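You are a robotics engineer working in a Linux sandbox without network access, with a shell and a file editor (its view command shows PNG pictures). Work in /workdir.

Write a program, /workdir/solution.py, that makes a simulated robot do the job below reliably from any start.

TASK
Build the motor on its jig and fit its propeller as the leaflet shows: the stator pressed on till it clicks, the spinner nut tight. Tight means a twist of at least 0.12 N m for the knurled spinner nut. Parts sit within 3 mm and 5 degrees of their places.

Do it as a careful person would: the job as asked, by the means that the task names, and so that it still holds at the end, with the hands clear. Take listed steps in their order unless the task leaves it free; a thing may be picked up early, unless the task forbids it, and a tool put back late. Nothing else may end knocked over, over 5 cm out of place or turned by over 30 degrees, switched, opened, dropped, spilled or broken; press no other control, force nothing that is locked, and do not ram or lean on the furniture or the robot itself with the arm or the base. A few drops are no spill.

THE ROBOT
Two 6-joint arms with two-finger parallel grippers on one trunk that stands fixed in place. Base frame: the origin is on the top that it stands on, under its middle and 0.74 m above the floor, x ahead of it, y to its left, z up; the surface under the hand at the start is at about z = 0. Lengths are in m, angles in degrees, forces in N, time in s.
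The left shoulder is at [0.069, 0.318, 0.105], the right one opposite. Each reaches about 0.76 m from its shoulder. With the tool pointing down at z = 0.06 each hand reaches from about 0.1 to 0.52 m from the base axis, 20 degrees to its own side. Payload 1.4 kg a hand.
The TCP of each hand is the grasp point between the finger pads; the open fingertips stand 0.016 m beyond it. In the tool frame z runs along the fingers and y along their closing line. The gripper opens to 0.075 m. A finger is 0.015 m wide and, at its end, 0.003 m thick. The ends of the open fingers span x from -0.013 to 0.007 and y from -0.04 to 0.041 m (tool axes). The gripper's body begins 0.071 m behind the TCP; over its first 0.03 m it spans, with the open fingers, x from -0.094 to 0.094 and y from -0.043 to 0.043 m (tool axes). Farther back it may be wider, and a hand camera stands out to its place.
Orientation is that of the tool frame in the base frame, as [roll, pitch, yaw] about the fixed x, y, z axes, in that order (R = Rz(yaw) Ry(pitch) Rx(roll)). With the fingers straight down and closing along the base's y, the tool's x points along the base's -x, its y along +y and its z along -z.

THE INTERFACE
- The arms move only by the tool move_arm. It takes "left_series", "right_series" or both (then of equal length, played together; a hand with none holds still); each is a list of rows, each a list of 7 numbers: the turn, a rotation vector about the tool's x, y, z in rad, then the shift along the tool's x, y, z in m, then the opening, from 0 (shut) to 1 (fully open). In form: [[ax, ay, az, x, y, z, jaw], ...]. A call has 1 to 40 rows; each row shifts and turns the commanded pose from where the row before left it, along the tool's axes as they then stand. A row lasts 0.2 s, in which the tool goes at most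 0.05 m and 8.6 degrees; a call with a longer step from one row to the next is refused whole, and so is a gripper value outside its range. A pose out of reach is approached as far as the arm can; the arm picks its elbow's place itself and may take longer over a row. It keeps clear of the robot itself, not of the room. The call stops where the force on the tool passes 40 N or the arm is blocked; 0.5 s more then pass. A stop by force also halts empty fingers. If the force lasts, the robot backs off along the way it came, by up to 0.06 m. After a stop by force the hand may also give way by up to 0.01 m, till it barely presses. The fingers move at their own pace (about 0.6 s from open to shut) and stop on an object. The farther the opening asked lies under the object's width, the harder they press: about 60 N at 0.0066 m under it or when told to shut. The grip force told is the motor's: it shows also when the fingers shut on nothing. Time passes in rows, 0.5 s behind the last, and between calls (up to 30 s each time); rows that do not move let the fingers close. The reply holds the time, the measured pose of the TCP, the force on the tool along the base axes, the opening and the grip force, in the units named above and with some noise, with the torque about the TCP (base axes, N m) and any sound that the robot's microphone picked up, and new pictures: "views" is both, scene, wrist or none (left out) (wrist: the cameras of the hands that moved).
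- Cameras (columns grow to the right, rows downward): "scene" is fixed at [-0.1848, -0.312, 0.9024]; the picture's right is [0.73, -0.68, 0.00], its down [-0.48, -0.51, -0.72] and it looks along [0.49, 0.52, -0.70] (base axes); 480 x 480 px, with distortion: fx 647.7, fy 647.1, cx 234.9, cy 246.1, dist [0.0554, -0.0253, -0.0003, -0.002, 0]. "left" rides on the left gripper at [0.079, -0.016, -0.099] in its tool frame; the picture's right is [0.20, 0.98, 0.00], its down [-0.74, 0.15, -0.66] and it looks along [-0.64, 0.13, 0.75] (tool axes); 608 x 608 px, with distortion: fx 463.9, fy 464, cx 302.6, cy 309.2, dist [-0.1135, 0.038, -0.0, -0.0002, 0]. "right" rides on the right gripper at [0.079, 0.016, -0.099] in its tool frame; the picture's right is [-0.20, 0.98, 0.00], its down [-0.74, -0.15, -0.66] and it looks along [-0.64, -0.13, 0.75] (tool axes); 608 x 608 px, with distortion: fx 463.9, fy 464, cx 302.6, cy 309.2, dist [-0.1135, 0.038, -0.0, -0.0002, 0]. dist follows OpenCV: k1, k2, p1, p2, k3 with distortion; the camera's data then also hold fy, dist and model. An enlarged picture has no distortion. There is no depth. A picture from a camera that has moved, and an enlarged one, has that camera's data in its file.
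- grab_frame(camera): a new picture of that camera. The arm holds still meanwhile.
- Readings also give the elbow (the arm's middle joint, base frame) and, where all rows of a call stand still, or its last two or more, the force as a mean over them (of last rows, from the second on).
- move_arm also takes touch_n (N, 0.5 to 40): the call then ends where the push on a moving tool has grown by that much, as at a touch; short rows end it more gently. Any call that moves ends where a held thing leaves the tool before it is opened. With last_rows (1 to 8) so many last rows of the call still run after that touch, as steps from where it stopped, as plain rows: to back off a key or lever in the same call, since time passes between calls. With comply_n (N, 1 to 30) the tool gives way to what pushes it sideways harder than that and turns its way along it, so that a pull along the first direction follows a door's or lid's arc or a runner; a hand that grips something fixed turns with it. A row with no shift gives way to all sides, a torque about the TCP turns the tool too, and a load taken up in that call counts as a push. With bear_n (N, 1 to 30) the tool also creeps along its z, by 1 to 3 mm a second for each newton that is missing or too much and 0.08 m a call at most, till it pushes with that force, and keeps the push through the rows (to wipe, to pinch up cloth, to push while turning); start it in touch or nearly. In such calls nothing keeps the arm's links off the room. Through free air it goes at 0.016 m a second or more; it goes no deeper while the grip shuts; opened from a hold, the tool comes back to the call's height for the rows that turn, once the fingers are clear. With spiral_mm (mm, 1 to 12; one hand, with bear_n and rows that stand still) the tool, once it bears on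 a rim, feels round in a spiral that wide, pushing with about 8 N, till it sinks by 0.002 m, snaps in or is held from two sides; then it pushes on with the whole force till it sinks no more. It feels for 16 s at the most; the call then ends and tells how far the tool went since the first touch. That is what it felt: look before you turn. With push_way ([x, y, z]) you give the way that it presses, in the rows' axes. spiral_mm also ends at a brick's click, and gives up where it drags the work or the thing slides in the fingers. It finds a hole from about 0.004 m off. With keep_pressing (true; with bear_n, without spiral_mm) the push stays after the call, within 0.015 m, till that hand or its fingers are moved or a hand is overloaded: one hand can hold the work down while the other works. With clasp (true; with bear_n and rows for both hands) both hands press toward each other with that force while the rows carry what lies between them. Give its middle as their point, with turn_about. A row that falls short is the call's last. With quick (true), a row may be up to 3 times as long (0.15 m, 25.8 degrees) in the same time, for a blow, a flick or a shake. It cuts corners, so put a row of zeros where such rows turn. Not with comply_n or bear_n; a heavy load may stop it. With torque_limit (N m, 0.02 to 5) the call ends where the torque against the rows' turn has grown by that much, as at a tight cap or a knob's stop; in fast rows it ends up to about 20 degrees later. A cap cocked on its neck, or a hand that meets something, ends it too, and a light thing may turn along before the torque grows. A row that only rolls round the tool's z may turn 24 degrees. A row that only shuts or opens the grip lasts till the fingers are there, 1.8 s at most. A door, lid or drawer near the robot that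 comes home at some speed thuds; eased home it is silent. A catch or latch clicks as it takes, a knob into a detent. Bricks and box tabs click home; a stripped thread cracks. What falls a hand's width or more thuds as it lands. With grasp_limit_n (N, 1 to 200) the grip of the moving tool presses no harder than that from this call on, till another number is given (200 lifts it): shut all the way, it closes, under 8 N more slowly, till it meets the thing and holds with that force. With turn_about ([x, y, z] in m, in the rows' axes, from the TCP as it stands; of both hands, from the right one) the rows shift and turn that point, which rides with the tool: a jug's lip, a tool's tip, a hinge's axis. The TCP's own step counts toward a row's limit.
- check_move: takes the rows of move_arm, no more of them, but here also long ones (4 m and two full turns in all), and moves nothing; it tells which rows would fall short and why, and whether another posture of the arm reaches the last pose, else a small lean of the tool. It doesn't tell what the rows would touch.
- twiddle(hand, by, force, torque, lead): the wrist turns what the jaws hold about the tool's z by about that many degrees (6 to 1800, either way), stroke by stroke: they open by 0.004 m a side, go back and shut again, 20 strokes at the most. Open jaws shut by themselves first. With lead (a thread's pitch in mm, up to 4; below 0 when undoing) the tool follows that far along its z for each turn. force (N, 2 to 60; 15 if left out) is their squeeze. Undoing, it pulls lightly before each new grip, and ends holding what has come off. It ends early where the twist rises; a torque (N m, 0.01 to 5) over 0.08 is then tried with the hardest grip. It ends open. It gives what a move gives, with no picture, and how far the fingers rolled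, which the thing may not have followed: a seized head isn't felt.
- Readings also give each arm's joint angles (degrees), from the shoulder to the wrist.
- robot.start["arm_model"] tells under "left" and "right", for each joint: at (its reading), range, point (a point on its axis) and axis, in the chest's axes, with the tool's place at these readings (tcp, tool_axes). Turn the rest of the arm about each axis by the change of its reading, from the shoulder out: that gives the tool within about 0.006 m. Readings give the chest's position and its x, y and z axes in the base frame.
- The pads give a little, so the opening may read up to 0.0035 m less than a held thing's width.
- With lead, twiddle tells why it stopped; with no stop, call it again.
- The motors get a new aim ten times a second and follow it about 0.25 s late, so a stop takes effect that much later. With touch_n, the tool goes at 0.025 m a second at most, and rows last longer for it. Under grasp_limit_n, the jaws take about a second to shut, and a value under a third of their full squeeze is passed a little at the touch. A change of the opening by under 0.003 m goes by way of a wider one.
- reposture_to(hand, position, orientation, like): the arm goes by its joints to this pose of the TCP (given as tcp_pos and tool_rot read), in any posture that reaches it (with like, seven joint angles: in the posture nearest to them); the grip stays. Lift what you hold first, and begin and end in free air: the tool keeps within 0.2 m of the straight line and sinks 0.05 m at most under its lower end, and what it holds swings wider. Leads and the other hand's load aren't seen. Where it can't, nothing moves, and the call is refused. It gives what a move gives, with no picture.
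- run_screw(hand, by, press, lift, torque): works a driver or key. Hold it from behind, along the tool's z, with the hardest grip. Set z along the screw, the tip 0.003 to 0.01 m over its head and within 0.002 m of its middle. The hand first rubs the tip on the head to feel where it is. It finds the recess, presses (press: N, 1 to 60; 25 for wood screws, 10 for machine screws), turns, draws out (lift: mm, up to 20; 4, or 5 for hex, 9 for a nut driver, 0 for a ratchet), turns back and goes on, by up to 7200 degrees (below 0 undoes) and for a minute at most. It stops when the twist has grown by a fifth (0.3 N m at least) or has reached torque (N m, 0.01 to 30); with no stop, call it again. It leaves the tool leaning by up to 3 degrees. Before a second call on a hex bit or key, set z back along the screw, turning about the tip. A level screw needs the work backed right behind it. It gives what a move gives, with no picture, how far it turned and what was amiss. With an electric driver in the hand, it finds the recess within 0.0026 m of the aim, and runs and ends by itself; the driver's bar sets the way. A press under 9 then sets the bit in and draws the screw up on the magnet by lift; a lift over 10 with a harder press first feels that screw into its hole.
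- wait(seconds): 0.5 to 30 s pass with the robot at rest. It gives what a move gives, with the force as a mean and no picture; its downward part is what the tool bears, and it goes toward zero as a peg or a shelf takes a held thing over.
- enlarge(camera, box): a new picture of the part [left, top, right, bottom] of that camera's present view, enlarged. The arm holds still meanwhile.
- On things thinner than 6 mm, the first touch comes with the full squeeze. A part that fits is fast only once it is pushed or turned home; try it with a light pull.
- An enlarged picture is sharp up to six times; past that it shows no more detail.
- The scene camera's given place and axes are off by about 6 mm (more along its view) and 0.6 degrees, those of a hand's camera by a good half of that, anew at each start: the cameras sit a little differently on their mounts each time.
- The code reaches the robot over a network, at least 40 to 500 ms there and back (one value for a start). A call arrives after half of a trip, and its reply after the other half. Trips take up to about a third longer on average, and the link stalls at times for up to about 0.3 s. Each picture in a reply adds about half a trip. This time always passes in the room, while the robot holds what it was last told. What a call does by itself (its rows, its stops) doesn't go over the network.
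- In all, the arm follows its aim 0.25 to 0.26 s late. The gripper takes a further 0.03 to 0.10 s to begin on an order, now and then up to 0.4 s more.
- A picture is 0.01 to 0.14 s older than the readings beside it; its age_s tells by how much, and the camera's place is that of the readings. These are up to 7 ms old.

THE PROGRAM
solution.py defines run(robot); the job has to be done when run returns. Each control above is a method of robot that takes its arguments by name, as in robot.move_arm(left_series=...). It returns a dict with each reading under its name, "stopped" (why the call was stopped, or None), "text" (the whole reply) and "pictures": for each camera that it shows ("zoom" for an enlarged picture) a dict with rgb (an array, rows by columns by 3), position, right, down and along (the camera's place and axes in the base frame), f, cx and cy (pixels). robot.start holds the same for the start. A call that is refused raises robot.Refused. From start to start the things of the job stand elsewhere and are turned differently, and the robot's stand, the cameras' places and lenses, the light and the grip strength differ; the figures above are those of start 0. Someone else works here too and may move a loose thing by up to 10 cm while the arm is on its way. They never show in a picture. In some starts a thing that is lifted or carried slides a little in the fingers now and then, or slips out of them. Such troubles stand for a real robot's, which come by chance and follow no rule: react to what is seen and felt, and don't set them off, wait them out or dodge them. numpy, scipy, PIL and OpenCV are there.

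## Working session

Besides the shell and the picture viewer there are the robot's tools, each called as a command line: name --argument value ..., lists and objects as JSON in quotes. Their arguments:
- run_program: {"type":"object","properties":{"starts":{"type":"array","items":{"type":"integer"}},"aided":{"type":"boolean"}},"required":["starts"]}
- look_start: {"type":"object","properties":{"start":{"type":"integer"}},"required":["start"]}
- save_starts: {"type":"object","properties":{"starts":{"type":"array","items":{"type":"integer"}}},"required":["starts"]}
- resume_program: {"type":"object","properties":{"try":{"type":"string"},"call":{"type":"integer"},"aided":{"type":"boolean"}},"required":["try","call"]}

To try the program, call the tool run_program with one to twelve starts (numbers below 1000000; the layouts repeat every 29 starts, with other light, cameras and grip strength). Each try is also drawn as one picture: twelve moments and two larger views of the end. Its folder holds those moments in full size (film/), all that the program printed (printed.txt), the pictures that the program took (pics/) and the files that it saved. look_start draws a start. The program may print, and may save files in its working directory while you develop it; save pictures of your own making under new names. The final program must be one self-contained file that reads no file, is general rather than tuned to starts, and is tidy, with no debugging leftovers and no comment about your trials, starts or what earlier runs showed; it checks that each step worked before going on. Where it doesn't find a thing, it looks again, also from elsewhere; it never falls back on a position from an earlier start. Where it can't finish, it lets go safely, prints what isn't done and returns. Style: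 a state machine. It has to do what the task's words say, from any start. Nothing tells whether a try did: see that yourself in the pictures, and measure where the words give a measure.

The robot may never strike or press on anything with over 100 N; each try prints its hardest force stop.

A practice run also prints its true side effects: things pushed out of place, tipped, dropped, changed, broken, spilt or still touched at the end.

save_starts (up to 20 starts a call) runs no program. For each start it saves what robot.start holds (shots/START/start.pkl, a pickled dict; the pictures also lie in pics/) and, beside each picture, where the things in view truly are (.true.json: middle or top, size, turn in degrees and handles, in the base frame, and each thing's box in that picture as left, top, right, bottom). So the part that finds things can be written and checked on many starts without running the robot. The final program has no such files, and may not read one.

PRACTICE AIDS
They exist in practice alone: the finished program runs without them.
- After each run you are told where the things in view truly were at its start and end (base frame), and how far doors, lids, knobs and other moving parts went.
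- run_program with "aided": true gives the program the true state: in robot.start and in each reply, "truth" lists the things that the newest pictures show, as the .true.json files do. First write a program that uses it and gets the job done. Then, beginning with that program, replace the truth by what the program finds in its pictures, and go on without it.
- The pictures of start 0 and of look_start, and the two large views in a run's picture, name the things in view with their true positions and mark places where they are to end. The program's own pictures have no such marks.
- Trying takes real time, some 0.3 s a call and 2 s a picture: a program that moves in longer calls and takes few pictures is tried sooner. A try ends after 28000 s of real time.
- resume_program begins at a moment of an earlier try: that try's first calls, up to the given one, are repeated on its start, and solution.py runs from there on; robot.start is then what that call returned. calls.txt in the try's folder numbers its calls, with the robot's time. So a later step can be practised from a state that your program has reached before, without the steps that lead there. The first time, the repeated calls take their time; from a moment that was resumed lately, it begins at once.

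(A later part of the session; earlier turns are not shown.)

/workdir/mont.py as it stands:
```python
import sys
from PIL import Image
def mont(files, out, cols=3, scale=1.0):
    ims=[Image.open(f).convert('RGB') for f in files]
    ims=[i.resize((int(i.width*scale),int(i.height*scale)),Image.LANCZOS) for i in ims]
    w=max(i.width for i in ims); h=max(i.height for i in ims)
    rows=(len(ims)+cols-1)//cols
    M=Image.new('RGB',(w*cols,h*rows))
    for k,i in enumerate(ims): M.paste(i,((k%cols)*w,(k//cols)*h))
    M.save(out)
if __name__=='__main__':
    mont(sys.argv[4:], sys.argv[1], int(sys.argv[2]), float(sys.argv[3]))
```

```bash
cd /workdir && grep -v -e ' about ' -e '   route' runs/022_start0/out.txt | sed -n 95,330p | cut -c1-170 | grep -v -e '#[0-9]* jig' 
```

```text
 283.5 == INSPECT bearing
 283.5    grasp by left direct True roll 0 lean 0 strip None
 286.4    #66 bearing [179.4  18.6   4.2] tilt [-0.2  1.2] yaw 0.0 sup 0.84 moved [ 0.7 -1.2 -2.3]
 286.4    grasp by left direct True roll 0 lean 0 strip None
 286.4 == GRASP bearing
 289.8    #67 bearing [180.3  19.2   3.3] tilt [-0.1  1.3] yaw 0.0 sup 0.97 moved [ 0.8  0.6 -0.9]
 291.9    #68 bearing [180.1  19.4   3.4] tilt [0.1 1.1] yaw 0.0 sup 0.98 moved [-0.2  0.2  0.2]
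 301.2    #69 bearing [178.4  18.5   3.6] tilt [0.1 1.2] yaw 0.0 sup 0.97 moved [-1.7 -0.9  0.2]
 302.5    closed [-0.4 -3.1 18.3] w 17.4 59.7
 303.9    #70 bearing [179.6  23.2  13.5] tilt [ 0.6 -0.1] yaw 0.0 sup 0.96 moved [-0.3  0.3  0.2]
 303.9 == FIT bearing
 310.3    #71 bearing [333.5 291.7  75.9] tilt [-0.   0.1] yaw 65.6 sup 0.96 moved [-0.  0.  0.]
 310.3 REL bearing [-0.1 -1.9 76.2] [-0.1  0.5] yaw -24.1 hold [-0.  -0.2 18. ] [0.9 0.5] lag [-0.5 -0.7 -0.6] F [1.5, 0.4, 1.5]
 316.1    #73 bearing [334.3 295.5  68.5] tilt [-0.2 -0.1] yaw 65.6 sup 0.96 moved [ 0.1 -0.  -0.1]
 316.1 REL bearing [ 1.   3.  68.7] [-0.3  0.3] yaw -23.9 hold [-0.1 -0.2 18.1] [0.9 0.6] lag [-0.   1.9  2.3] F [1.4, 0.3, 0.4]
 320.4    #75 bearing [333.7 293.2  59.9] tilt [-0.4 -0. ] yaw 65.6 sup 0.93 moved [ 0.1  0.  -0.1]
 320.4 REL bearing [ 0.1  0.3 60.5] [-0.5  0.3] yaw -23.9 hold [-0.2 -0.1 18.3] [1.1 0.7] lag [0.1 2.1 4.6] F [0.7, 0.3, 2.6]
 324.3 == CHECK bearing
 326.6    #78 bearing [331.4 293.6  43.3] tilt [-1.2 -0.7] yaw -0.3 sup 0.85 moved [-1.9 -0.1  0.2]
 326.6    #79 bearing [334.6 293.7  44.2] tilt [-35.3  -2.2] yaw -2.0 sup 0.73 moved [ 1.3 -0.  -2.8]
 326.6    #80 bearing [335.8 292.8  52.2] tilt [-22.7  17.6] yaw 5.4 sup 0.25 moved [ 2.4 -0.9  1.2]
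 326.6    #81 bearing [333.4 294.7  56.6] tilt [-21.2 -22.3] yaw -2.4 sup 0.3 moved [0.  1.1 1.5]
 326.6    #82 bearing [330.7 292.7  61.8] tilt [-26.3   9.6] yaw 6.1 sup 0.32 moved [-2.7 -1.   2.7]
 326.6    #83 bearing [329.9 293.2  65.4] tilt [-0.1 -0.2] yaw -0.3 sup 0.33 moved [-3.6 -0.4  2.3]
 326.6 == FIND brass spacer
 326.6 == INSPECT brass spacer
 326.6    grasp by left direct True roll 49 lean 0 strip 1.5429424825863618
 331.7    #85 brass spacer [374.  556.8  13.4] tilt [ 0.2 -0.6] yaw -0.0 sup 0.92 moved [-1.3 -1.3  3.3]
 331.7    grasp by left direct True roll 49 lean 0 strip 1.5358848293378111
 331.7 == GRASP brass spacer
 335.6    #86 brass spacer [372.4 556.8  13.5] tilt [ 0.4 -0.7] yaw -0.0 sup 0.9 moved [-1.5 -0.   0.1]
 337.5    #87 brass spacer [372.6 556.6  14.1] tilt [ 0.4 -0.3] yaw -0.0 sup 0.89 moved [ 0.2 -0.2  0.7]
 348.3    #88 brass spacer [373.8 554.7  14.2] tilt [ 0.5 -0.3] yaw -0.0 sup 0.88 moved [ 1.2 -1.9  0. ]
 349.6    closed [ 1.7 -0.7 17.1] w 17.7 59.9
 351.0    #89 brass spacer [370.5 552.3  25. ] tilt [0.5 0.4] yaw -0.0 sup 0.98 moved [0.  0.3 0.3]
 351.0 == FIT brass spacer
 357.2    #90 brass spacer [333.1 293.9  77.4] tilt [-0.7 -0.6] yaw -89.6 sup 0.98 moved [ 0.1  0.1 -0.1]
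 357.2 REL brass spacer [-0.7  1.2 77.5] [-0.9 -0.4] yaw 0.9 hold [ 1.4  0.  16.9] [ 0.9 -0.2] lag [-0.5  0.1  0.4] F [1.8, 0.3, 0.0]
 357.2 == RELAY brass spacer
 363.8    #92 brass spacer [119.9 600.6  75. ] tilt [-0.2  0.2] yaw -9.3 sup 0.99 moved [-0.   0.1 -0.1]
 373.2 == INSPECT brass spacer
 373.2    grasp by left direct True roll 0 lean 0 strip None
 376.6    #94 brass spacer [117.8 601.5   2.4] tilt [ 1.1 -1.9] yaw 0.0 sup 0.91 moved [-0.1 -0.2  0.6]
 376.6    grasp by left direct True roll 0 lean 0 strip None
 376.6 == GRASP brass spacer
 380.0    #95 brass spacer [118.5 601.2   2.5] tilt [ 1.2 -0.8] yaw -0.0 sup 0.95 moved [ 0.8 -0.3  0.1]
 381.9    #96 brass spacer [119.6 601.    2.6] tilt [ 1.3 -0.6] yaw -0.0 sup 0.96 moved [ 1.1 -0.2  0.1]
 383.8    #97 brass spacer [119.9 600.7   2.5] tilt [ 1.2 -0.5] yaw -0.0 sup 0.97 moved [ 0.3 -0.3 -0.1]
 385.1    closed [ 0.4 -0.8 20.4] w 17.4 60.2
 386.5    #98 brass spacer [118.7 598.   13.4] tilt [1.7 0.4] yaw -0.0 sup 1.0 moved [-0.2  0.1  0. ]
 386.5 == FIT brass spacer
 393.6    #99 brass spacer [333.9 292.1  77.1] tilt [-0.1  0. ] yaw -80.5 sup 0.99 moved [-0.  0.  0.]
 393.6 REL brass spacer [ 0.6 -0.5 77.1] [-0.3  0.2] yaw 10.0 hold [ 0.5  0.2 20.3] [ 0.8 -1.6] lag [ 0.2 -0.5  0.1] F [1.6, -0.1, 0.3]
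 399.0    #101 brass spacer [334.6 291.9  67.7] tilt [-0.4  0.2] yaw -80.6 sup 0.98 moved [ 0.  -0.  -0.1]
 399.0 REL brass spacer [ 0.9 -0.7 68. ] [-0.5  0.3] yaw 9.9 hold [ 0.4  0.2 20.3] [ 0.8 -1.5] lag [ 1.2 -1.1  2.1] F [0.7, 1.3, -0.4]
 403.4    #103 brass spacer [334.6 292.4  60.5] tilt [0.1 0.5] yaw -80.8 sup 0.98 moved [-0.2 -0.1  0.2]
 403.4 REL brass spacer [ 0.8 -0.1 60.9] [0.  0.7] yaw 9.8 hold [ 0.6  0.1 20.1] [ 0. -1.] lag [ 2.  -1.2  4.8] F [-0.6, -0.3, 2.0]
 407.0 == CHECK brass spacer
 409.3    #106 brass spacer [334.6 292.9  48.1] tilt [-0.  -0.2] yaw -0.4 sup 0.86 moved [ 0.9 -0.  -1. ]
 409.3    #107 brass spacer [334.5 292.9  48.4] tilt [ 0.2 -0.3] yaw -0.4 sup 0.87 moved [ 0.7  0.  -4.7]
 409.3    #108 brass spacer [331.4 292.5  59.5] tilt [ 1.2 -0.9] yaw -0.4 sup 0.78 moved [-2.4 -0.4  2.4]
 409.3    #109 brass spacer [335.2 292.7  58.8] tilt [-30.5  -0. ] yaw -0.0 sup 0.61 moved [ 1.4 -0.1 -2.3]
 409.3    #110 brass spacer [331.9 292.5  65.8] tilt [-0.2 -0.9] yaw -0.4 sup 0.42 moved [-1.8 -0.3  0.6]
 409.3 == FIND bearing
 409.3 == INSPECT bearing
 409.3    grasp by left direct True roll 57 lean 0 strip 1.5672384418487157
 413.5    #112 bearing [373.4 503.9  14.8] tilt [-0.  -0.4] yaw -0.0 sup 0.96 moved [-1.4 -1.2  3.1]
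 413.5    grasp by left direct True roll 57 lean 0 strip 1.5639636028116126
 413.5 == GRASP bearing
 419.5    #113 bearing [372.8 504.3  14.8] tilt [ 0.3 -1. ] yaw 0.0 sup 0.96 moved [-0.5  0.4 -0.1]
 421.4    #114 bearing [372.8 503.9  14.2] tilt [ 0.3 -0.8] yaw -0.0 sup 0.97 moved [-0.  -0.3 -0.6]
 424.3    #115 bearing [372.7 504.1  14. ] tilt [ 0.3 -0.8] yaw -0.0 sup 0.97 moved [-0.2  0.1 -0.2]
 425.6    closed [ 1.2  1.1 18.1] w 17.7 60.2
 427.0    #116 bearing [371.  501.2  22.5] tilt [3.  0.1] yaw 0.1 sup 0.96 moved [-0.1 -0.2  0.2]
 427.0 == FIT bearing
 433.2    #117 bearing [332.2 292.9  77.4] tilt [ 0.  -0.1] yaw -91.2 sup 0.96 moved [-0.  0. -0.]
 433.2 REL bearing [-1.   1.  77.5] [-0.1  0.2] yaw -0.6 hold [ 1.4  0.1 17.9] [ 0.5 -2.3] lag [-1.6  0.2  0.3] F [-0.4, 0.7, -0.1]
 438.6    #119 bearing [334.5 292.1  67.1] tilt [-0.2 -0.3] yaw -91.2 sup 0.96 moved [ 0.1 -0.  -0.1]
 438.6 REL bearing [ 0.9  0.1 67.4] [-0.3  0.1] yaw -0.7 hold [ 1.3  0.1 18. ] [ 0.5 -2.4] lag [ 1.4 -0.2  1.4] F [-0.3, -0.4, 0.9]
 443.0    #121 bearing [334.1 292.3  60.3] tilt [-0.3 -0. ] yaw -91.2 sup 0.94 moved [ 0.2 -0.  -0.2]
 443.0 REL bearing [ 0.2  0.2 60.9] [-0.3  0.4] yaw -0.7 hold [ 1.2  0.1 18.2] [ 0.6 -2.1] lag [1.5 0.  4.1] F [1.4, 0.7, 3.9]
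 446.4 == CHECK bearing
 448.9    #124 bearing [333.1 292.3  57. ] tilt [-0.6 -0.5] yaw -0.5 sup 0.87 moved [-0.  -0.4  0.2]
 448.9    #125 bearing [332.9 292.3  57.2] tilt [-0.4 -0.6] yaw -0.5 sup 0.87 moved [-0.2 -0.4 -3.6]
 448.9    #126 bearing [332.  293.2  63.1] tilt [-11.4 -12.3] yaw -2.0 sup 0.53 moved [-1.1  0.6 -1.7]
 448.9 == FIND stator
 448.9 == INSPECT stator
 448.9    grasp by left direct True roll 10 lean 0 strip 
 452.9    #128 stator [222.8 217.6   0.3] tilt [-0.1  0.2] yaw 22.6 sup 0.86 moved [-0.6 -0.8 -0.2]
 452.9    grasp by left direct True roll 10 lean 0 strip 
 452.9 == GRASP stator
 456.3    #129 stator [222.6 218.1   0.3] tilt [-0.1  0.2] yaw 22.8 sup 0.89 moved [-0.2  0.5  0. ]
 458.2    #130 stator [222.2 217.2   0.3] tilt [0.  0.2] yaw 22.7 sup 0.91 moved [-0.4 -0.9 -0. ]
 463.7    #131 stator [222.1 217.1   0. ] tilt [-0.1  0.2] yaw 22.5 sup 0.91 moved [-0.1 -0.1 -0.3]
 465.5    closed [-0.4 -0.3 18.2] w 43.5 60.4
 466.9    #132 stator [219.2 219.1  12.1] tilt [ 0.4 -0.1] yaw 22.6 sup 0.92 moved [ 0.1  0.  -0.1]
 466.9 == FIT stator
 471.8    #133 stator [333.5 292.8  76.3] tilt [ 0.2 -0.1] yaw 38.2 sup 0.9 moved [ 0.  0. -0.]
 471.8 REL stator [ 0.  -1.1 76.3] [0.2 0.4] yaw 38.6 hold [-0.5  0.1 18.3] [0. 0.] lag [0.4 0.2 0. ] F [0.2, -0.6, 0.5]
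 474.3    #135 stator [323.  294.8  68.8] tilt [-8.9 -0.3] yaw 38.5 sup 0.88 moved [ 0. -0. -0.]
 474.3 REL stator [-11.2   1.2  69. ] [-8.7  0. ] yaw 38.8 hold [-0.5  0.1 18.3] [0. 0.] lag [-0.5  0.6 -1.7] F [2.6, -0.8, -0.1]
 476.5    #137 stator [324.  294.7  68.8] tilt [-9.1 -0.4] yaw 38.4 sup 0.88 moved [-0.  0.  0.]
 476.5 REL stator [-10.3   1.2  69. ] [-8.9  0. ] yaw 38.7 hold [-0.5  0.1 18.3] [ 0. -0.] lag [-3.6  1.5  0.8] F [-1.2, -0.8, -1.0]
 483.8    #139 stator [334.6 293.5  57. ] tilt [ 0.8 -0.6] yaw 38.4 sup 0.9 moved [-0. -0.  0.]
 483.8 REL stator [ 0.6 -0.  57. ] [ 0.4 -0.7] yaw 38.8 hold [-0.5  0.  18.3] [-0.   0.1] lag [-8.1  1.6  0.5] F [-3.2, 0.4, -1.1]
 489.1    #141 stator [334.3 293.7  45.1] tilt [-0.1 -0.6] yaw 38.3 sup 0.87 moved [ 0. -0.  0.]
 489.1 REL stator [ 0.3 -0.  45.7] [-0.2 -0.5] yaw 38.6 hold [-0.5  0.  18.3] [0.  0.1] lag [-0.5  0.2  8. ] F [3.2, -0.3, 6.7]
 492.7 == CHECK stator
 494.7    #144 stator [333.9 293.9  45.5] tilt [-0.2 -0.1] yaw 6.9 sup 0.78 moved [ 0.2 -0.  -0.5]
 494.7    #145 stator [333.8 293.9  45.5] tilt [ 0.  -0.2] yaw 8.4 sup 0.8 moved [ 0.1  0.  -4.5]
 494.7    #146 stator [331.5 292.4  53.3] tilt [-0.9  1.6] yaw 8.0 sup 0.47 moved [-2.2 -1.4 -0.6]
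 494.7    #147 stator [330.9 293.   58.2] tilt [-0.8 -0.5] yaw 7.7 sup 0.42 moved [-2.8 -0.8  0.3]
 494.7    #148 stator [330.7 293.1  62. ] tilt [ 1.3 -0.8] yaw 8.4 sup 0.38 moved [-3.  -0.7  0.1]
 494.7 == FIND rotor bell
 494.7 == INSPECT rotor bell
 494.7    grasp by left direct True roll -10 lean 0 strip 
 499.4    #150 rotor bell [296.6 449.7  -0.1] tilt [ 0.4 -0.5] yaw 3.9 sup 0.86 moved [-0.2  0.3  0.1]
 499.4    grasp by left direct True roll 0 lean 0 strip 
 499.4 == GRASP rotor bell
 503.0    #151 rotor bell [297.  449.8  -0.4] tilt [ 0.3 -0.5] yaw 4.0 sup 0.85 moved [ 0.4  0.1 -0.3]
 505.3    #152 rotor bell [296.9 449.6  -0.3] tilt [ 0.3 -0.6] yaw 4.0 sup 0.83 moved [-0.  -0.2  0.1]
 508.1    #153 rotor bell [297.  450.   -0.4] tilt [ 0.3 -0.6] yaw 3.9 sup 0.82 moved [ 0.1  0.4 -0.1]
 509.8    closed [-0.7  0.1 31.4] w 53.1 59.8
 511.3    #154 rotor bell [293.3 447.2   9.5] tilt [ 1.3 -0.2] yaw 3.9 sup 0.81 moved [-0.1  0.5 -0.2]
 511.3 == FIT rotor bell
 516.3    #155 rotor bell [333.7 293.3  76.4] tilt [-0.1 -0. ] yaw -29.8 sup 0.82 moved [-0.1 -0.   0.1]
 516.3 REL rotor bell [ 0.3  0.9 76.5] [0.  0.2] yaw -29.3 hold [-0.7  0.4 31.5] [ 0.2 -1. ] lag [-0.  -0.5 -0.7] F [2.1, 0.0, 0.3]
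 521.9    #157 rotor bell [333.7 291.5  65.6] tilt [-0.2 -0.1] yaw -29.8 sup 0.83 moved [ 0.   0.  -0.1]
 521.9 REL rotor bell [ 0.1 -1.2 66. ] [-0.2  0.1] yaw -29.3 hold [-0.8  0.4 31.5] [ 0.2 -1. ] lag [-0.  -1.5 -0.7] F [1.5, -1.0, -0.2]
 526.9    #159 rotor bell [333.  292.1  52.6] tilt [-0.3 -0. ] yaw -29.9 sup 0.81 moved [-0.1 -0.   0.1]
 526.9 REL rotor bell [-0.6 -0.6 52.6] [-0.3  0.2] yaw -29.4 hold [-0.6  0.4 31.4] [ 0.1 -1. ] lag [-0.8 -1.8  1.1] F [-1.3, 0.9, -0.5]
 530.3    #161 rotor bell [333.6 292.1  36.4] tilt [-0.7 -0. ] yaw -29.8 sup 0.8 moved [ 0.1  0.  -0.1]
 530.3 REL rotor bell [ 0.  -0.6 37. ] [-0.7  0.2] yaw -29.4 hold [-0.7  0.4 31.5] [ 0.2 -1. ] lag [-0.4 -1.8  3.5] F [1.2, 0.7, 3.3]
 534.2 == CHECK rotor bell
 536.5    #164 rotor bell [332.9 292.7  36.3] tilt [ 0.2 -0.2] yaw 30.2 sup 0.85 moved [-0.3 -0.6 -0.5]
 536.5    #165 rotor bell [332.8 292.7  36.4] tilt [ 0.2 -0.2] yaw 30.2 sup 0.85 moved [-0.3 -0.6 -4.4]
 536.5    #166 rotor bell [331.4 291.9  43.8] tilt [-0.4  0.5] yaw 25.7 sup 0.31 moved [-1.7 -1.4 -1. ]
 536.5    #167 rotor bell [332.7 292.6  48.3] tilt [ 0.2 -0.1] yaw 0.4 sup 0.31 moved [-0.5 -0.7 -0.5]
 536.5    #168 rotor bell [332.5 292.7  51.1] tilt [-1.4 -0.4] yaw -13.8 sup 0.25 moved [-0.7 -0.6 -1.7]
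 536.5    #169 rotor bell [330.6 291.7  57.1] tilt [ 0.2 -1.2] yaw -1.2 sup 0.17 moved [-2.6 -1.5  0.2]
 536.5    #170 rotor bell [329.8 290.7  62.3] tilt [0.4 0.2] yaw -6.4 sup 0.14 moved [-3.5 -2.5  1.5]
 536.5    #171 rotor bell [331.  292.9  63.9] tilt [0.2 0.4] yaw 19.8 sup 0.14 moved [-2.2 -0.2 -0.9]
 536.5 == FIND propeller
 536.5 == INSPECT propeller
 536.5    grasp by left direct True roll -49 lean 3 strip 
 542.2    #173 propeller [395.6  17.9  11.9] tilt [-0.4  1.2] yaw -0.2 sup 0.89 moved [ 3.3 -2.4 -4.5]
 542.2    blades [392.5  20.2  16.5] [-2.9  0.6] -0.4
 542.2    grasp by left direct True roll -50 lean 3 strip 
 542.2 == GRASP propeller
 548.8    #174 propeller [390.2  17.6  13.4] tilt [0.2 0.8] yaw -0.4 sup 0.9 moved [-5.4 -0.2  1.5]
 550.7    #175 propeller [390.6  17.6  14.4] tilt [-0.4  1.8] yaw -0.4 sup 0.88 moved [ 0.4 -0.   1. ]
 553.6    #176 propeller [390.8  15.3  12.1] tilt [-0.3  1. ] yaw -0.4 sup 0.86 moved [ 0.2 -2.3 -2.3]
 557.1    #177 propeller [390.5  17.7  14.4] tilt [-0.2  1. ] yaw -0.4 sup 0.88 moved [-0.4  2.4  2.3]
 558.9    closed [ 1.   0.3 13.6] w 20.8 59.7
 560.3    #178 propeller [388.7  20.6  27.3] tilt [0.8 0.7] yaw -0.4 sup 0.93 moved [0.1 1.4 0.8]
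 560.3 == FIT propeller
 567.1    #179 propeller [333.2 292.9 106.1] tilt [-0.7 -0.5] yaw 88.8 sup 0.85 moved [ 0.5  0.2 -0.5]
 567.1    #181 rotor bell [333.1 292.9  36.5] tilt [ 0.1 -0.1] yaw 30.3 sup 0.85 moved [-0.1 -0.   0. ]
 567.1 REL propeller [ -0.    0.2 106.5] [-0.8 -0.2] yaw -0.8 hold [ 1.9  0.3 13.2] [-1.7  0. ] lag [-0.7 -0.2  1.3] F [1.2, 0.2, 0.0]
 567.1 == RELAY propeller
 574.6    #182 propeller [239.1 539.1  76.7] tilt [0.8 0.8] yaw 143.3 sup 0.92 moved [-0.3 -0.6  0.5]
 585.1 == INSPECT propeller
 585.1    grasp by left direct True roll 0 lean 0 strip 
 589.2    #184 propeller [244.2 540.3  -3. ] tilt [ 0.8 -0.5] yaw 141.7 sup 0.8 moved [  4.5   6.6 -12.7]
 589.2    blades [243.5 539.2  -0.2] [-0.3 -0.7] 141.1
 589.2    grasp by left direct True roll -1 lean 0 strip 
 589.2 == GRASP propeller
 595.2    #185 propeller [241.3 542.3   2.9] tilt [0.4 0.4] yaw 141.1 sup 0.3 moved [-3.   1.9  6. ]
 595.2    #186 propeller [242.4 540.5 -21.4] tilt [-0.4 -0.1] yaw 141.1 sup 0.31 moved [ -1.9   0.2 -18.4]
 595.2 !! TROUBLE GRASP the propeller is not to be seen where it should be
 595.2 == RECOVER propeller
 598.7 == FIND propeller
 598.7 == INSPECT propeller
 598.7    grasp by left direct True roll -1 lean 0 strip 
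 604.0    #188 propeller [241.  535.4  10.9] tilt [-0.6  0.5] yaw 141.1 sup 0.25 moved [-3.2 -4.9 13.9]
 604.0    #189 propeller [234.3 542.9  -6.9] tilt [-0.6  0.1] yaw 141.1 sup 0.18 moved [-10.    2.6  -3.8]
 604.0 == FIND propeller
 608.7 == FIND propeller
 608.7 == INSPECT propeller
 608.7    grasp by left direct True roll -2 lean 0 strip 
 612.9    #192 propeller [266.5 582.    0.7] tilt [-1.3  0.2] yaw 142.2 sup 0.69 moved [-0.4  2.7 -6.1]
 612.9    blades [266.  581.6   2.1] [-0.8 -0.9] 141.3
 612.9    grasp by left direct True roll -3 lean 0 strip 
 612.9 == GRASP propeller
 619.9    #193 propeller [269.  581.6  -1.8] tilt [ 0.2 -1.3] yaw 141.3 sup 0.82 moved [ 2.5 -0.5 -2.5]
 621.8    #194 propeller [268.3 581.2  -1.7] tilt [ 0.2 -1.3] yaw 141.3 sup 0.81 moved [-0.7 -0.4  0.1]
 629.4    #195 propeller [268.9 580.8  -0.6] tilt [0.2 0.4] yaw 141.3 sup 0.8 moved [ 0.6 -0.4  1.1]
 630.6    closed [ 1.2 -1.5 17.9] w 20.7 59.9
 632.0    #196 propeller [265.1 577.1   9.9] tilt [1.2 1.4] yaw 141.3 sup 0.81 moved [-0.7 -1.4  2.1]
 632.0 == FIT propeller
 638.9    #197 propeller [335.4 294.1 102.8] tilt [-1.7 -1.1] yaw 89.0 sup 0.87 moved [ 2.2  0.7 -2.7]
 638.9    #199 rotor bell [333.4 292.4  36.5] tilt [-0.1  0.1] yaw 30.1 sup 0.82 moved [ 0.  -0.1  0. ]
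 638.9 REL propeller [  2.    1.7 103.3] [-1.7 -0.9] yaw -0.5 hold [ 0.6  0.4 18.5] [ 1.  -1.1] lag [-0.4  0.3  0.1] F [2.2, -0.8, 0.8]
 644.6    #200 propeller [334.8 293.6  96.3] tilt [-0.2 -0.4] yaw 88.6 sup 0.88 moved [-0.  0.  0.]
 644.6    #202 rotor bell [333.2 292.8  36.3] tilt [0.1 0.1] yaw 30.3 sup 0.8 moved [-0. -0. -0.]
 644.6 REL propeller [ 1.5  0.8 97. ] [-0.3 -0.3] yaw -1.1 hold [ 0.6  0.4 18.4] [ 1.1 -1.2] lag [0.4 0.8 2.3] F [-0.3, 0.9, 1.0]
 649.5    #203 propeller [333.5 293.   88.5] tilt [-0.4 -0.4] yaw 88.6 sup 0.87 moved [ 0.  0. -0.]
 649.5    #205 rotor bell [333.2 291.8  36.1] tilt [ 0.2 -0.1] yaw 30.1 sup 0.8 moved [-0.1  0.   0.1]
 649.5 REL propeller [ 0.1  1.4 89.4] [-0.3 -0.3] yaw -0.9 hold [ 0.5  0.4 18.4] [ 1.1 -1.2] lag [0.2 0.9 7.1] F [3.1, -0.7, 8.9]
 654.0    #206 propeller [334.1 292.4  85.2] tilt [-0.2 -0.3] yaw 88.6 sup 0.86 moved [ 0.  0. -0.]
 654.0    #208 rotor bell [332.9 291.8  36.4] tilt [0.1 0.1] yaw 30.2 sup 0.82 moved [ 0.1 -0.   0. ]
 654.0 REL propeller [ 1.1  0.5 85.8] [-0.3 -0.3] yaw -0.9 hold [ 0.5  0.5 18.5] [ 1.2 -1.2] lag [0.9 1.2 1.7] F [0.2, -0.2, -0.2]
 657.5    #209 propeller [334.4 292.5  69.3] tilt [ 0.6 -0.6] yaw 88.6 sup 0.9 moved [-0.1  0.1 -0.3]
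 657.5    #211 rotor bell [332.8 292.   36.5] tilt [ 0.3 -0. ] yaw 30.2 sup 0.69 moved [-0.1  0.   0.1]
 657.5 REL propeller [ 1.3  0.6 69.8] [ 0.6 -0.7] yaw -0.9 hold [ 0.5  0.6 18.8] [ 0.4 -1.5] lag [1.3 1.2 2. ] F [0.4, -0.5, 0.9]
 661.2 == CHECK propeller
```

```bash
cd /workdir && awk '$1>=661' runs/022_start0/out.txt | grep -v -e ' about ' -e '   route' | cut -c1-250 | grep -v -e '#[0-9]* jig' -e '#[0-9]* rotor'; awk '$1>=240 && $1<284' runs/022_start0/out.txt | cut -c1-170
```

```text
 661.2 == CHECK propeller
 663.2    blades [335.7 292.7  69.4] [-0.9 -0. ] 88.3
 663.2    #214 propeller [332.9 293.1  71.8] tilt [ 1.1 -1.2] yaw 88.3 sup 0.61 moved [-0.6  0.6  0.4]
 663.2    #215 propeller [330.4 291.6  75.7] tilt [3.6 0.1] yaw 88.3 sup 0.65 moved [-3.1 -0.9  0.2]
 663.2    #216 propeller [330.4 291.7  80.9] tilt [ 0.5 -0.2] yaw 88.3 sup 0.36 moved [-3.2 -0.8  1.4]
 663.2    #217 propeller [331.9 292.2  82.4] tilt [-0.  -1.2] yaw 88.3 sup 0.31 moved [-1.7 -0.3 -1. ]
 663.2    #218 propeller [332.  291.5  86.9] tilt [0.7 0.3] yaw 88.3 sup 0.27 moved [-1.5 -1.  -0.5]
 663.2    #219 propeller [333.  293.7  90.8] tilt [-0.1  0.3] yaw 88.3 sup 0.23 moved [-0.6  1.2 -0.7]
 663.2    grasp by left direct True roll 0 lean 0 strip 
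 663.2 !! TROUBLE CHECK the propeller does not sit in its place
 663.2 == RECOVER propeller
 668.1 == GRASP propeller
 670.2    #220 propeller [334.4 292.9  67.5] tilt [ 3.1 -0.8] yaw 88.3 sup 0.74 moved [ 4.   1.3 -8.2]
 672.2    #221 propeller [334.  293.9  68.4] tilt [ 0.9 -0.3] yaw 88.3 sup 0.79 moved [-0.4  0.9  0.9]
 675.3    #222 propeller [336.4 294.   66.7] tilt [-0.2 -0.2] yaw 88.4 sup 0.72 moved [ 2.4  0.2 -1.7]
 676.5    closed [-2.2 -0.6 20.3] w 20.8 60.0
 678.0    #223 propeller [333.7 294.9  82.4] tilt [-0.8  0.4] yaw 88.3 sup 0.83 moved [-1.7  0.3  2.3]
 678.0 == FIT propeller
 679.9    #224 propeller [335.4 293.1 108.8] tilt [-0.7 -0.2] yaw 88.3 sup 0.86 moved [-0.1  0.   0.1]
 679.9 REL propeller [  2.5   0.1 109.6] [-0.9  0.2] yaw -1.2 hold [-0.3  0.3 17.9] [1.1 0.3] lag [ 1.2 -0.1  3.2] F [0.7, 0.5, 0.5]
 685.5    #227 propeller [333.1 293.2  93.4] tilt [ 0.3 -0.6] yaw 88.6 sup 0.86 moved [-0.  0.  0.]
 685.5 REL propeller [ 0.1  0.4 94.3] [ 0.1 -0.3] yaw -0.8 hold [-0.3  0.3 17.8] [1.1 0.1] lag [ 0.   0.4 -1.2] F [0.0, 0.4, 0.2]
 690.2    #230 propeller [333.8 292.5  84.2] tilt [-0.  -0.6] yaw 88.7 sup 0.85 moved [-0. -0.  0.]
 690.2 REL propeller [ 1.2 -0.  84.7] [-0.1 -0.4] yaw -0.7 hold [-0.3  0.3 17.8] [1.1 0.1] lag [ 0.8 -0.  -0.7] F [0.5, 0.7, 1.5]
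 694.0    #233 propeller [333.4 292.2  69.8] tilt [ 0.6 -0.1] yaw 88.7 sup 0.88 moved [-0.5 -0.2  0.5]
 694.0 REL propeller [ 0.5 -0.2 70.5] [0.6 0. ] yaw -0.7 hold [ 0.3  0.1 17.3] [0.4 0.6] lag [ 0.9 -0.1  1.5] F [1.0, 0.4, 4.0]
 697.8 == CHECK propeller
 699.8    blades [331.5 292.8  74.6] [-0.4  0.1] -90.7
 699.8    #238 propeller [332.4 293.   73. ] tilt [ 0.9 -0.2] yaw -90.7 sup 0.61 moved [-0.8 -0.5  1.5]
 699.8    #239 propeller [332.8 293.   72.5] tilt [-1.1 -0.1] yaw -90.7 sup 0.63 moved [-0.5 -0.4 -3. ]
 699.8    #240 propeller [334.  293.2  78.7] tilt [0.4 0.6] yaw -90.7 sup 0.32 moved [ 0.7 -0.2 -0.8]
 699.8    #241 propeller [331.3 293.2  82.8] tilt [-0.7 -0.5] yaw -90.7 sup 0.28 moved [-2.  -0.3 -0.7]
 699.8    #242 propeller [331.8 292.6  87. ] tilt [0.3 0.4] yaw -90.7 sup 0.28 moved [-1.4 -0.9 -0.5]
 699.8    #243 propeller [333.7 295.5  91.4] tilt [-0.3 -0.2] yaw -90.7 sup 0.23 moved [ 0.4  2.1 -0.1]
 699.8 == FIND red washer
 699.8 == INSPECT red washer
 699.8    grasp by left direct True roll 64 lean 0 strip 1.560622858822779
 704.4    #245 red washer [373.9 450.8  13.5] tilt [-0.1 -0.6] yaw 0.0 sup 0.95 moved [-2.7 -1.8  6.2]
 704.4    grasp by left direct True roll 65 lean 0 strip 1.5856015343282666
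 704.4 == GRASP red washer
 708.7    #246 red washer [372.8 452.1  13.4] tilt [ 0.6 -1. ] yaw 0.0 sup 0.94 moved [-1.1  1.3 -0.1]
 710.6    #247 red washer [372.8 452.5  13.4] tilt [ 0.5 -0.9] yaw 0.0 sup 0.92 moved [-0.1  0.4 -0. ]
 714.7    #248 red washer [372.7 452.3  13.4] tilt [ 0.4 -0.8] yaw 0.0 sup 0.91 moved [-0.  -0.2  0. ]
 716.0    closed [ 1.1  0.5 17.3] w 20.5 60.0
 717.4    #249 red washer [370.  449.9  24. ] tilt [ 0.4 -0.2] yaw -0.1 sup 0.99 moved [ 0.  -0.1  0.2]
 717.4 == FIT red washer
 723.8    #250 red washer [331.7 294.  106.5] tilt [0.5 0.5] yaw -91.9 sup 0.99 moved [-0.3 -0.1  0.5]
 723.8 REL red washer [ -1.2   1.2 107.2] [0.4 0.7] yaw -1.4 hold [ 1.6 -0.1 16.6] [0.1 0.5] lag [-1.8  0.4  0.4] F [0.3, -0.2, -0.7]
 729.6    #253 red washer [331.9 293.1  92.5] tilt [ 0.2 -0.5] yaw -92.0 sup 0.99 moved [-0. -0.  0.]
 729.6 REL red washer [-1.1  0.8 93. ] [ 0.3 -0.4] yaw -1.5 hold [ 1.6 -0.1 16.5] [0.2 0.4] lag [ 0.3  0.5 -0.6] F [2.0, -0.1, 0.7]
 734.1    #256 red washer [332.5 292.2  85.7] tilt [-0.2 -0.6] yaw -92.0 sup 0.99 moved [ 0.   0.  -0.1]
 734.1 REL red washer [-0.1 -0.4 86.3] [-0.2 -0.5] yaw -1.5 hold [ 1.6 -0.1 16.6] [0.3 0.3] lag [-0.1  0.2  1.2] F [0.6, 1.0, 0.6]
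 736.4    #259 red washer [332.6 292.2  81.6] tilt [-0.5 -0.9] yaw -91.9 sup 0.98 moved [ 0.1  0.  -0.1]
 736.4 REL red washer [-0.3 -0.3 82.3] [-0.4 -0.8] yaw -1.5 hold [ 1.5 -0.1 16.7] [0.5 0. ] lag [-0.1  0.2  3.9] F [1.2, -0.2, 3.6]
 740.2 == CHECK red washer
 742.1    #264 red washer [332.9 293.3  81.9] tilt [-0.3 -0.6] yaw -0.2 sup 0.95 moved [-0.5 -0.4  0.8]
 742.1    #265 red washer [332.9 293.3  82. ] tilt [-0.2 -0.5] yaw -0.2 sup 0.95 moved [-0.6 -0.4 -3.1]
 742.1    #266 red washer [332.8 293.3  86.6] tilt [-0.3  0. ] yaw -0.2 sup 0.57 moved [-0.7 -0.4 -2.5]
 742.1    #267 red washer [332.1 292.8  91.5] tilt [-7.8 -5.3] yaw -0.5 sup 0.2 moved [-1.4 -0.9 -1.6]
 742.1 == FIND spinner nut
 742.1 == INSPECT spinner nut
 742.1    grasp by left direct True roll -80 lean 0 strip 
 747.1    #269 spinner nut [462.1  97.3  15.3] tilt [-1.1  1.4] yaw 0.0 sup 0.58 moved [-9.5  2.6 15.9]
 747.1    grasp by left direct True roll -90 lean 0 strip 
 747.1 == GRASP spinner nut
 754.3    #270 spinner nut [470.3 103.   18.6] tilt [-0.5  1.1] yaw 0.0 sup 0.57 moved [8.2 5.8 3.2]
 756.2    #271 spinner nut [472.4 105.   18.7] tilt [-1.5  1.2] yaw 0.0 sup 0.57 moved [2.1 2.  0.1]
 758.7    #272 spinner nut [471.1 102.6  10.9] tilt [-0.4  0.6] yaw 0.0 sup 0.6 moved [-1.3 -2.4 -7.8]
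 763.4    #273 spinner nut [471.   98.8   9.2] tilt [-1.   1.2] yaw 0.0 sup 0.65 moved [-0.1 -3.8 -1.7]
 766.9    #274 spinner nut [469.   94.2   1.8] tilt [-0.1  1.1] yaw 0.0 sup 0.86 moved [-2.  -4.6 -7.4]
 768.1    closed [-5.1  0.7 29.9] w 17.6 59.8
 769.5    #275 spinner nut [466.5  95.7  12.9] tilt [1.1 1. ] yaw 0.0 sup 0.91 moved [ 0.1  0.3 -0.1]
 769.5 == FIT spinner nut
 778.2    #276 spinner nut [331.9 293.3 103.8] tilt [-0.1  0.1] yaw 166.1 sup 0.94 moved [-0.1 -0.3  0.3]
 778.2 REL spinner nut [ -0.2  -1.  104.3] [-0.5  0.2] yaw -13.7 hold [-4.5 -0.1 29.7] [2.  0.1] lag [-1.9 -0.5 -1.7] F [-0.9, 0.2, -0.8]
 784.2    #279 spinner nut [332.9 296.5  92.9] tilt [ 0.5 -0.3] yaw 166.1 sup 0.93 moved [-0.  -0.  -0.2]
 784.2 REL spinner nut [ 0.6  3.  93.8] [ 0.1 -0. ] yaw -13.5 hold [-4.5 -0.1 29.9] [1.9 0.1] lag [ 1.5  1.8 -0. ] F [2.0, 0.5, 0.6]
 788.5    #282 spinner nut [333.1 293.7  91.5] tilt [-0.1 -0.3] yaw 166.0 sup 0.94 moved [ 0.1  0.  -0.2]
 788.5 REL spinner nut [-0.1 -0.5 92.6] [-0.4 -0.1] yaw -13.5 hold [-4.5 -0.1 30.1] [2.1 0.3] lag [1.9 1.4 6.1] F [2.0, -0.7, 7.0]
 792.9    #285 spinner nut [333.3 294.4  91.7] tilt [-0.4 -0.1] yaw 166.0 sup 0.91 moved [ 0.1 -0.  -0.2]
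 792.9 REL spinner nut [-0.1 -0.5 92.6] [-0.7  0. ] yaw -13.6 hold [-4.6 -0.2 30.3] [2.2 0.7] lag [2.1 1.7 6.5] F [3.4, 1.7, 6.8]
 797.2    #288 spinner nut [333.4 294.7  91.9] tilt [-0.4 -0.2] yaw 166.0 sup 0.91 moved [ 0. -0. -0.]
 797.2 REL spinner nut [-0.1 -0.5 92.7] [-0.7  0. ] yaw -13.6 hold [-4.6 -0.3 30.3] [2.4 0.8] lag [2.2 1.8 6.3] F [3.4, 0.3, 7.6]
 801.6    #291 spinner nut [333.3 295.4  91.7] tilt [-0.2 -0.1] yaw 166.0 sup 0.91 moved [-0.  -0.  -0.1]
 801.6 REL spinner nut [-0.1 -0.5 92.7] [-0.4  0.1] yaw -13.5 hold [-4.6 -0.3 30.4] [2.3 0.9] lag [2.1 2.2 6.2] F [1.5, 0.3, 5.5]
 805.9 !! TROUBLE FIT the spinner nut is no longer between the fingers
 805.9 == RECOVER spinner nut
 809.2 == CHECK spinner nut
 812.2    #296 spinner nut [333.3 294.6  87.5] tilt [-1.1 -1.3] yaw -0.6 sup 0.59 moved [-0.9  0.1  1.1]
 812.2    #297 spinner nut [333.4 294.4  92.5] tilt [-2.1 -0. ] yaw -0.6 sup 0.86 moved [-0.8 -0.2  2.2]
 812.2 == RUN_DOWN spinner nut
 818.0    #298 spinner nut [332.6 296.   91.3] tilt [ 0.4 -0.7] yaw -0.6 sup 0.86 moved [-0.8  1.6 -1.3]
 819.9    #299 spinner nut [332.5 295.6  91.6] tilt [ 0.7 -1. ] yaw -0.6 sup 0.89 moved [-0.1 -0.4  0.3]
 822.3    #300 spinner nut [332.4 295.1  90.8] tilt [ 0.6 -0.7] yaw -0.6 sup 0.89 moved [-0.1 -0.6 -0.8]
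 823.6    closed [ 0.5  0.7 22.4] w 20.6 59.6
 833.4    nut turned 199.3 False total 0
 843.6    #301 spinner nut [332.  294.9  90.7] tilt [ 0.6 -1. ] yaw -0.6 sup 0.89 moved [-0.4 -0.1 -0.1]
 845.0    closed [ 1.3  0.4 21.7] w 20.1 60.1
 855.2    nut turned 199.9 False total 199
 868.2    #302 spinner nut [331.7 296.3  86.6] tilt [ 0.2 -0.4] yaw -0.6 sup 0.71 moved [-0.3  1.4 -4.1]
 869.2    #303 spinner nut [331.9 297.4  87.7] tilt [ 0.2 -1.3] yaw -0.6 sup 0.75 moved [0.2 1.1 1.2]
 871.0    closed [-2.1 -0.9 21. ] w 21.0 59.9
 881.0    nut turned 199.4 False total 399
 888.5    #304 spinner nut [331.9 295.2  89.8] tilt [ 0.6 -1.2] yaw -0.6 sup 0.9 moved [ 0.  -2.2  2.1]
 890.3    closed [ 1.4  1.5 20.6] w 19.9 60.0
 900.0    nut turned 199.6 False total 599
 907.0    #305 spinner nut [332.3 295.2  89.6] tilt [ 0.6 -1.4] yaw -0.6 sup 0.88 moved [ 0.3  0.  -0.2]
 908.8    closed [-1.1  0.1 22.8] w 20.6 60.4
 918.7    nut turned 199.8 False total 798
 925.7    #306 spinner nut [332.3 295.3  89.2] tilt [ 0.6 -1.4] yaw -0.6 sup 0.87 moved [ 0.   0.1 -0.4]
 927.0    closed [-1.1  0.7 23.4] w 20.1 59.7
 936.9    nut turned 199.9 False total 998
 946.7    #307 spinner nut [332.4 294.   88.3] tilt [ 0.6 -1.3] yaw -0.6 sup 0.9 moved [ 0.1 -1.3 -0.9]
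 948.1    closed [ 1.8 -1.2 23.5] w 20.3 59.5
 958.0    nut turned 199.6 False total 1198
 972.1    #308 spinner nut [332.5 293.9  87.5] tilt [ 0.5 -1.1] yaw -0.6 sup 0.89 moved [ 0.1 -0.1 -0.7]
 973.4    closed [ 0.4  0.6 22.8] w 20.7 60.4
 983.2    nut turned 199.7 False total 1398
 988.7    blades [332.4 294.5  74.2] [0.  0.6] 85.4
 993.0    #311 spinner nut [331.6 293.9  88.4] tilt [-0.8 -1.1] yaw -0.2 sup 0.9 moved [-1.  -1.5  0.7]
 995.0    #312 spinner nut [332.7 293.5  87.9] tilt [-1.1 -1.2] yaw -0.2 sup 0.88 moved [ 1.1 -0.4 -0.4]
 997.3    #313 spinner nut [332.6 293.2  88. ] tilt [-1.3 -1.3] yaw -0.2 sup 0.88 moved [-0.1 -0.3  0. ]
 998.6    closed [-0.9  0.4 22.2] w 20.9 59.7
1005.0    nut turned 79.6 False total 1597
1008.9    blades [332.7 294.7  73.7] [-0.6 -0.9] 7.2
1008.9 == BRACE spinner nut
1013.5    blades [332.7 294.2  73.8] [-0.9 -1. ] 7.0
1018.3    #318 spinner nut [332.1 294.6  88.1] tilt [-0.5 -1.4] yaw -0.3 sup 0.92 moved [-0.6  1.6  0.2]
1020.3    #319 spinner nut [332.6 294.8  87.9] tilt [-0.5 -1.5] yaw -0.3 sup 0.91 moved [ 0.4  0.3 -0.2]
1023.6    #320 spinner nut [332.4 294.6  87.9] tilt [-0.6 -1.9] yaw -0.3 sup 0.9 moved [-0.2 -0.2  0. ]
1025.0    closed [ 1.   0.4 20.4] w 20.1 59.9
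1032.6    nut turned 121.0 False total 1597
1037.0    blades [332.8 294.6  75.2] [-1.9  1.4] 65.9
1058.2 == TIGHTEN spinner nut
1061.0    #327 spinner nut [333.2 293.8  88.4] tilt [-1.1 -1.5] yaw -0.2 sup 0.87 moved [ 0.9 -1.   0.3]
1062.9    #328 spinner nut [333.3 294.   88.1] tilt [-1.3 -1.6] yaw -0.2 sup 0.89 moved [ 0.2  0.2 -0.3]
1066.3    #329 spinner nut [333.3 293.9  87.9] tilt [-1.5 -1.8] yaw -0.2 sup 0.88 moved [ 0.  -0.1 -0.3]
1067.8    closed [-0.2  0.4 21.2] w 20.8 60.0
1083.5    nut turned 66.5 True total 1597
1088.5    #330 spinner nut [334.5 293.6  87.9] tilt [-1.8 -1.4] yaw -0.2 sup 0.84 moved [ 1.2 -0.3  0. ]
1090.3    closed [ 0.8  0.5 20.8] w 20.0 60.0
1095.1    nut turned 1.8 True total 1597
1095.1 == ALIGN spinner nut
1107.2    blades [333.7 294.5  73.6] [-2.2 -1.2] 29.4
1110.8    #333 spinner nut [334.4 294.7  87.9] tilt [-1.5 -0.7] yaw -0.3 sup 0.89 moved [-0.5  1.5  0.6]
1112.7    #334 spinner nut [333.8 293.5  87.8] tilt [-1.4 -0.9] yaw -0.3 sup 0.9 moved [-0.6 -1.2 -0.1]
1115.1    #335 spinner nut [333.9 293.   87.9] tilt [-1.6 -0.9] yaw -0.3 sup 0.88 moved [ 0.1 -0.5  0.1]
1116.4    closed [-0.7 -0.6 22.1] w 20.9 60.0
1123.3    nut turned 28.4 False total 1597
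1126.5    blades [332.6 294.7  74.1] [-1.4 -0.3] 1.0
1126.5 == FINISH spinner nut
1133.2 END cpu 107
 240.2    #55 about left [-45.  32.   0.  62.  77.  92.  -4.] leaflet True bell[299 448]0.58 nut[396 133]0.38 bear[374 505]0.60 stat[223 218]0.74 nut[471  96]0.71 wash[37
 240.2    #56 bearing [375.  607.   15.6] tilt [ 0.1 -0.6] yaw -0.0 sup 0.96 moved [-1.2 -1.5  2.7]
 240.2    grasp by left direct True roll 44 lean 3 strip 1.5320194326562504
 240.2 == GRASP bearing
 240.2    route left 2 stops to [374.9 606.1  53.9] crowd 0.0 slack 3.9
 245.8    #57 bearing [372.4 608.3  15.1] tilt [ 0.3 -1.1] yaw 0.0 sup 0.97 moved [-2.5  1.3 -0.5]
 247.7    #58 bearing [372.7 608.2  16.1] tilt [ 0.4 -1. ] yaw 0.0 sup 0.97 moved [ 0.2 -0.1  1. ]
 253.2    #59 bearing [373.8 607.1  15.5] tilt [ 0.2 -1. ] yaw -0.0 sup 0.97 moved [ 1.1 -1.1 -0.6]
 259.1    #60 bearing [374.4 606.3  15.3] tilt [ 0.3 -0.9] yaw -0.0 sup 0.97 moved [ 0.6 -0.8 -0.2]
 260.4    closed [ 1.8 -1.  17.6] w 17.9 60.8
 261.8    #61 bearing [373.  606.4  28.8] tilt [ 0.5 -0.8] yaw 0.1 sup 0.95 moved [0.  0.1 0.2]
 261.8 == FIT bearing
 261.8    route left 2 stops to [334.4 294.2  94.4] crowd 0.0 slack 4.9
 268.6    #62 bearing [332.6 293.6  76.1] tilt [-0.2  0.1] yaw -89.3 sup 0.95 moved [-0.   0.   0.1]
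 268.6    #63 jig with the foot [334.  292.9  -0.5] tilt [-0.  -0.3] yaw -0.5 sup 0.76 moved [ 0.5 -0.9 -0.4]
 268.6 REL bearing [-1.4  1.1 76.6] [-0.2  0.4] yaw 1.2 hold [ 1.7  0.  17.4] [-2.7 -0.6] lag [-0.9 -0.4 -0.9] F [1.3, -0.6, -0.2]
 268.6 == RELAY bearing
 268.6    route left 0 stops to [200.6  39.3  92.5] crowd 0.0 slack 16.7
 274.1    #64 bearing [200.7  38.8  75.1] tilt [-0.2  0.3] yaw -149.8 sup 0.89 moved [ 0. -0. -0.]
 283.5 == INSPECT bearing
 283.5    grasp by left direct True roll 0 lean 0 strip None
 283.5    route left 0 stops to [172.5  32.8 116.1] crowd 0.0 slack 8.8
```

```bash
cd /workdir/runs/022_start0 && python3 ../../mont.py ../../v/m.png 4 0.6 s034.jpg s035.jpg s183.jpg s184.jpg s185.jpg s187.jpg s191.jpg s209.jpg; ls pics | wc -l; tail -3 calls.txt
```

```text
646
903 1130.9 s move_arm
904 1132.4 s move_arm
905 1133.2 s move_arm
```

View /workdir/v/m.png

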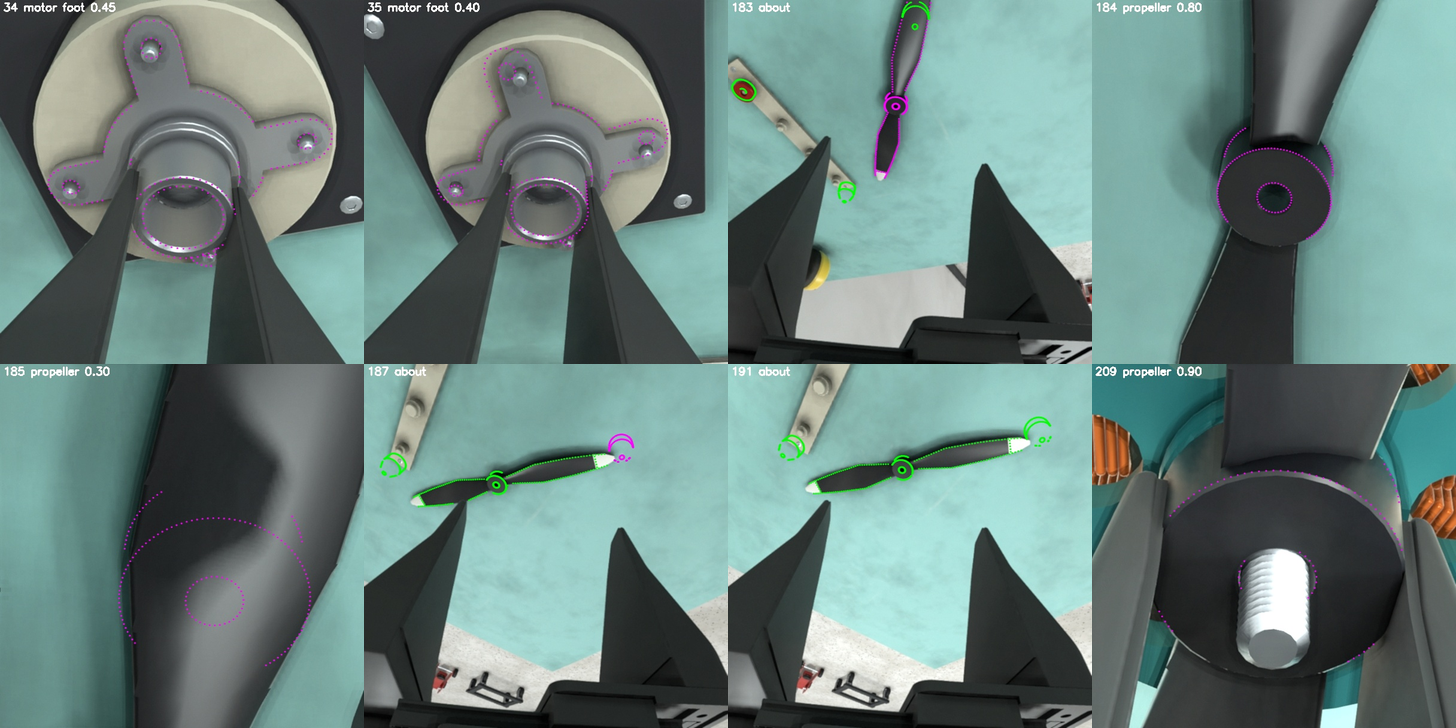

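```bash
cd /workdir/runs/022_start0 && grep reply out.txt | cut -c1-420 | tail -12; python3 ../../mont.py ../../v/m.png 4 0.6 s269.jpg s271.jpg s274.jpg s214.jpg s302.jpg s324.jpg s326.jpg s330.jpg; awk '$1>=1037 && $1<1059' out.txt | cut -c1-200
```

```text
1058.2    reply right right joints allow a turn about the tool's z of: [30.0, -200.0] F [ -7.7 -17.6   5.2] T [-0.02, -0.07, -0.14] roll 81.0
1081.3    reply left left joints allow a turn about the tool's z of: [90.0, -160.0] | stopped in row 36 (left hand): the torque grew by the amount asked; the commanded pose is now the measured one F [-0.9  0.3  1.6] T [-0.01, 0.02, 0.05] roll -30.3
1092.8    reply left left joints allow a turn about the tool's z of: [120.0, -130.0] | stopped in row 3 (left hand): the torque grew by the amount asked; the commanded pose is now the measured one F [ 0.  -0.3  0.4] T [0.01, 0.03, 0.02] roll -5.4
1037.0    #321 jig with the foot [334.5 294.4   0.3] tilt [-0.3  0.3] yaw -0.2 sup 0.57 moved [-0.   0.1  0.2]
1037.0    #322 rotor bell [334.1 294.9  36.5] tilt [-0.1  0. ] yaw 8.2 sup 0.66 moved [-0.3  0.5  0. ]
1037.0    blades [332.8 294.6  75.2] [-1.9  1.4] 65.9
1037.0    route left 0 stops to [314.5 383.9 294.1] crowd 0.0 slack 2.9
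1041.0    route right 2 stops to [300.  220.4  74.7] crowd 0.0 slack 8.0
1047.8    #323 jig with the foot [335.5 296.1  -0.4] tilt [ 0.5 -0. ] yaw -0.1 sup 0.49 moved [ 0.9  1.7 -0.6]
1047.8    #324 rotor bell [335.6 296.9  36.2] tilt [0.7 0.2] yaw 7.0 sup 0.65 moved [-0.   0.5  0.4]
1052.1    #325 jig with the foot [334.3 296.6   0.4] tilt [ 0.6 -0.2] yaw -1.7 sup 0.45 moved [-1.2  0.5  0.7]
1052.1    #326 rotor bell [334.5 297.4  36.7] tilt [0.7 0.1] yaw 6.5 sup 0.63 moved [ 0.1  0.1 -0.2]
1058.2    reply right right joints allow a turn about the tool's z of: [30.0, -200.0] F [ -7.7 -17.6   5.2] T [-0.02, -0.07, -0.14] roll 81.0
1058.2 == TIGHTEN spinner nut
1058.2    route left 0 stops to [332.2 294.7 146.1] crowd 0.0 slack 3.0
```

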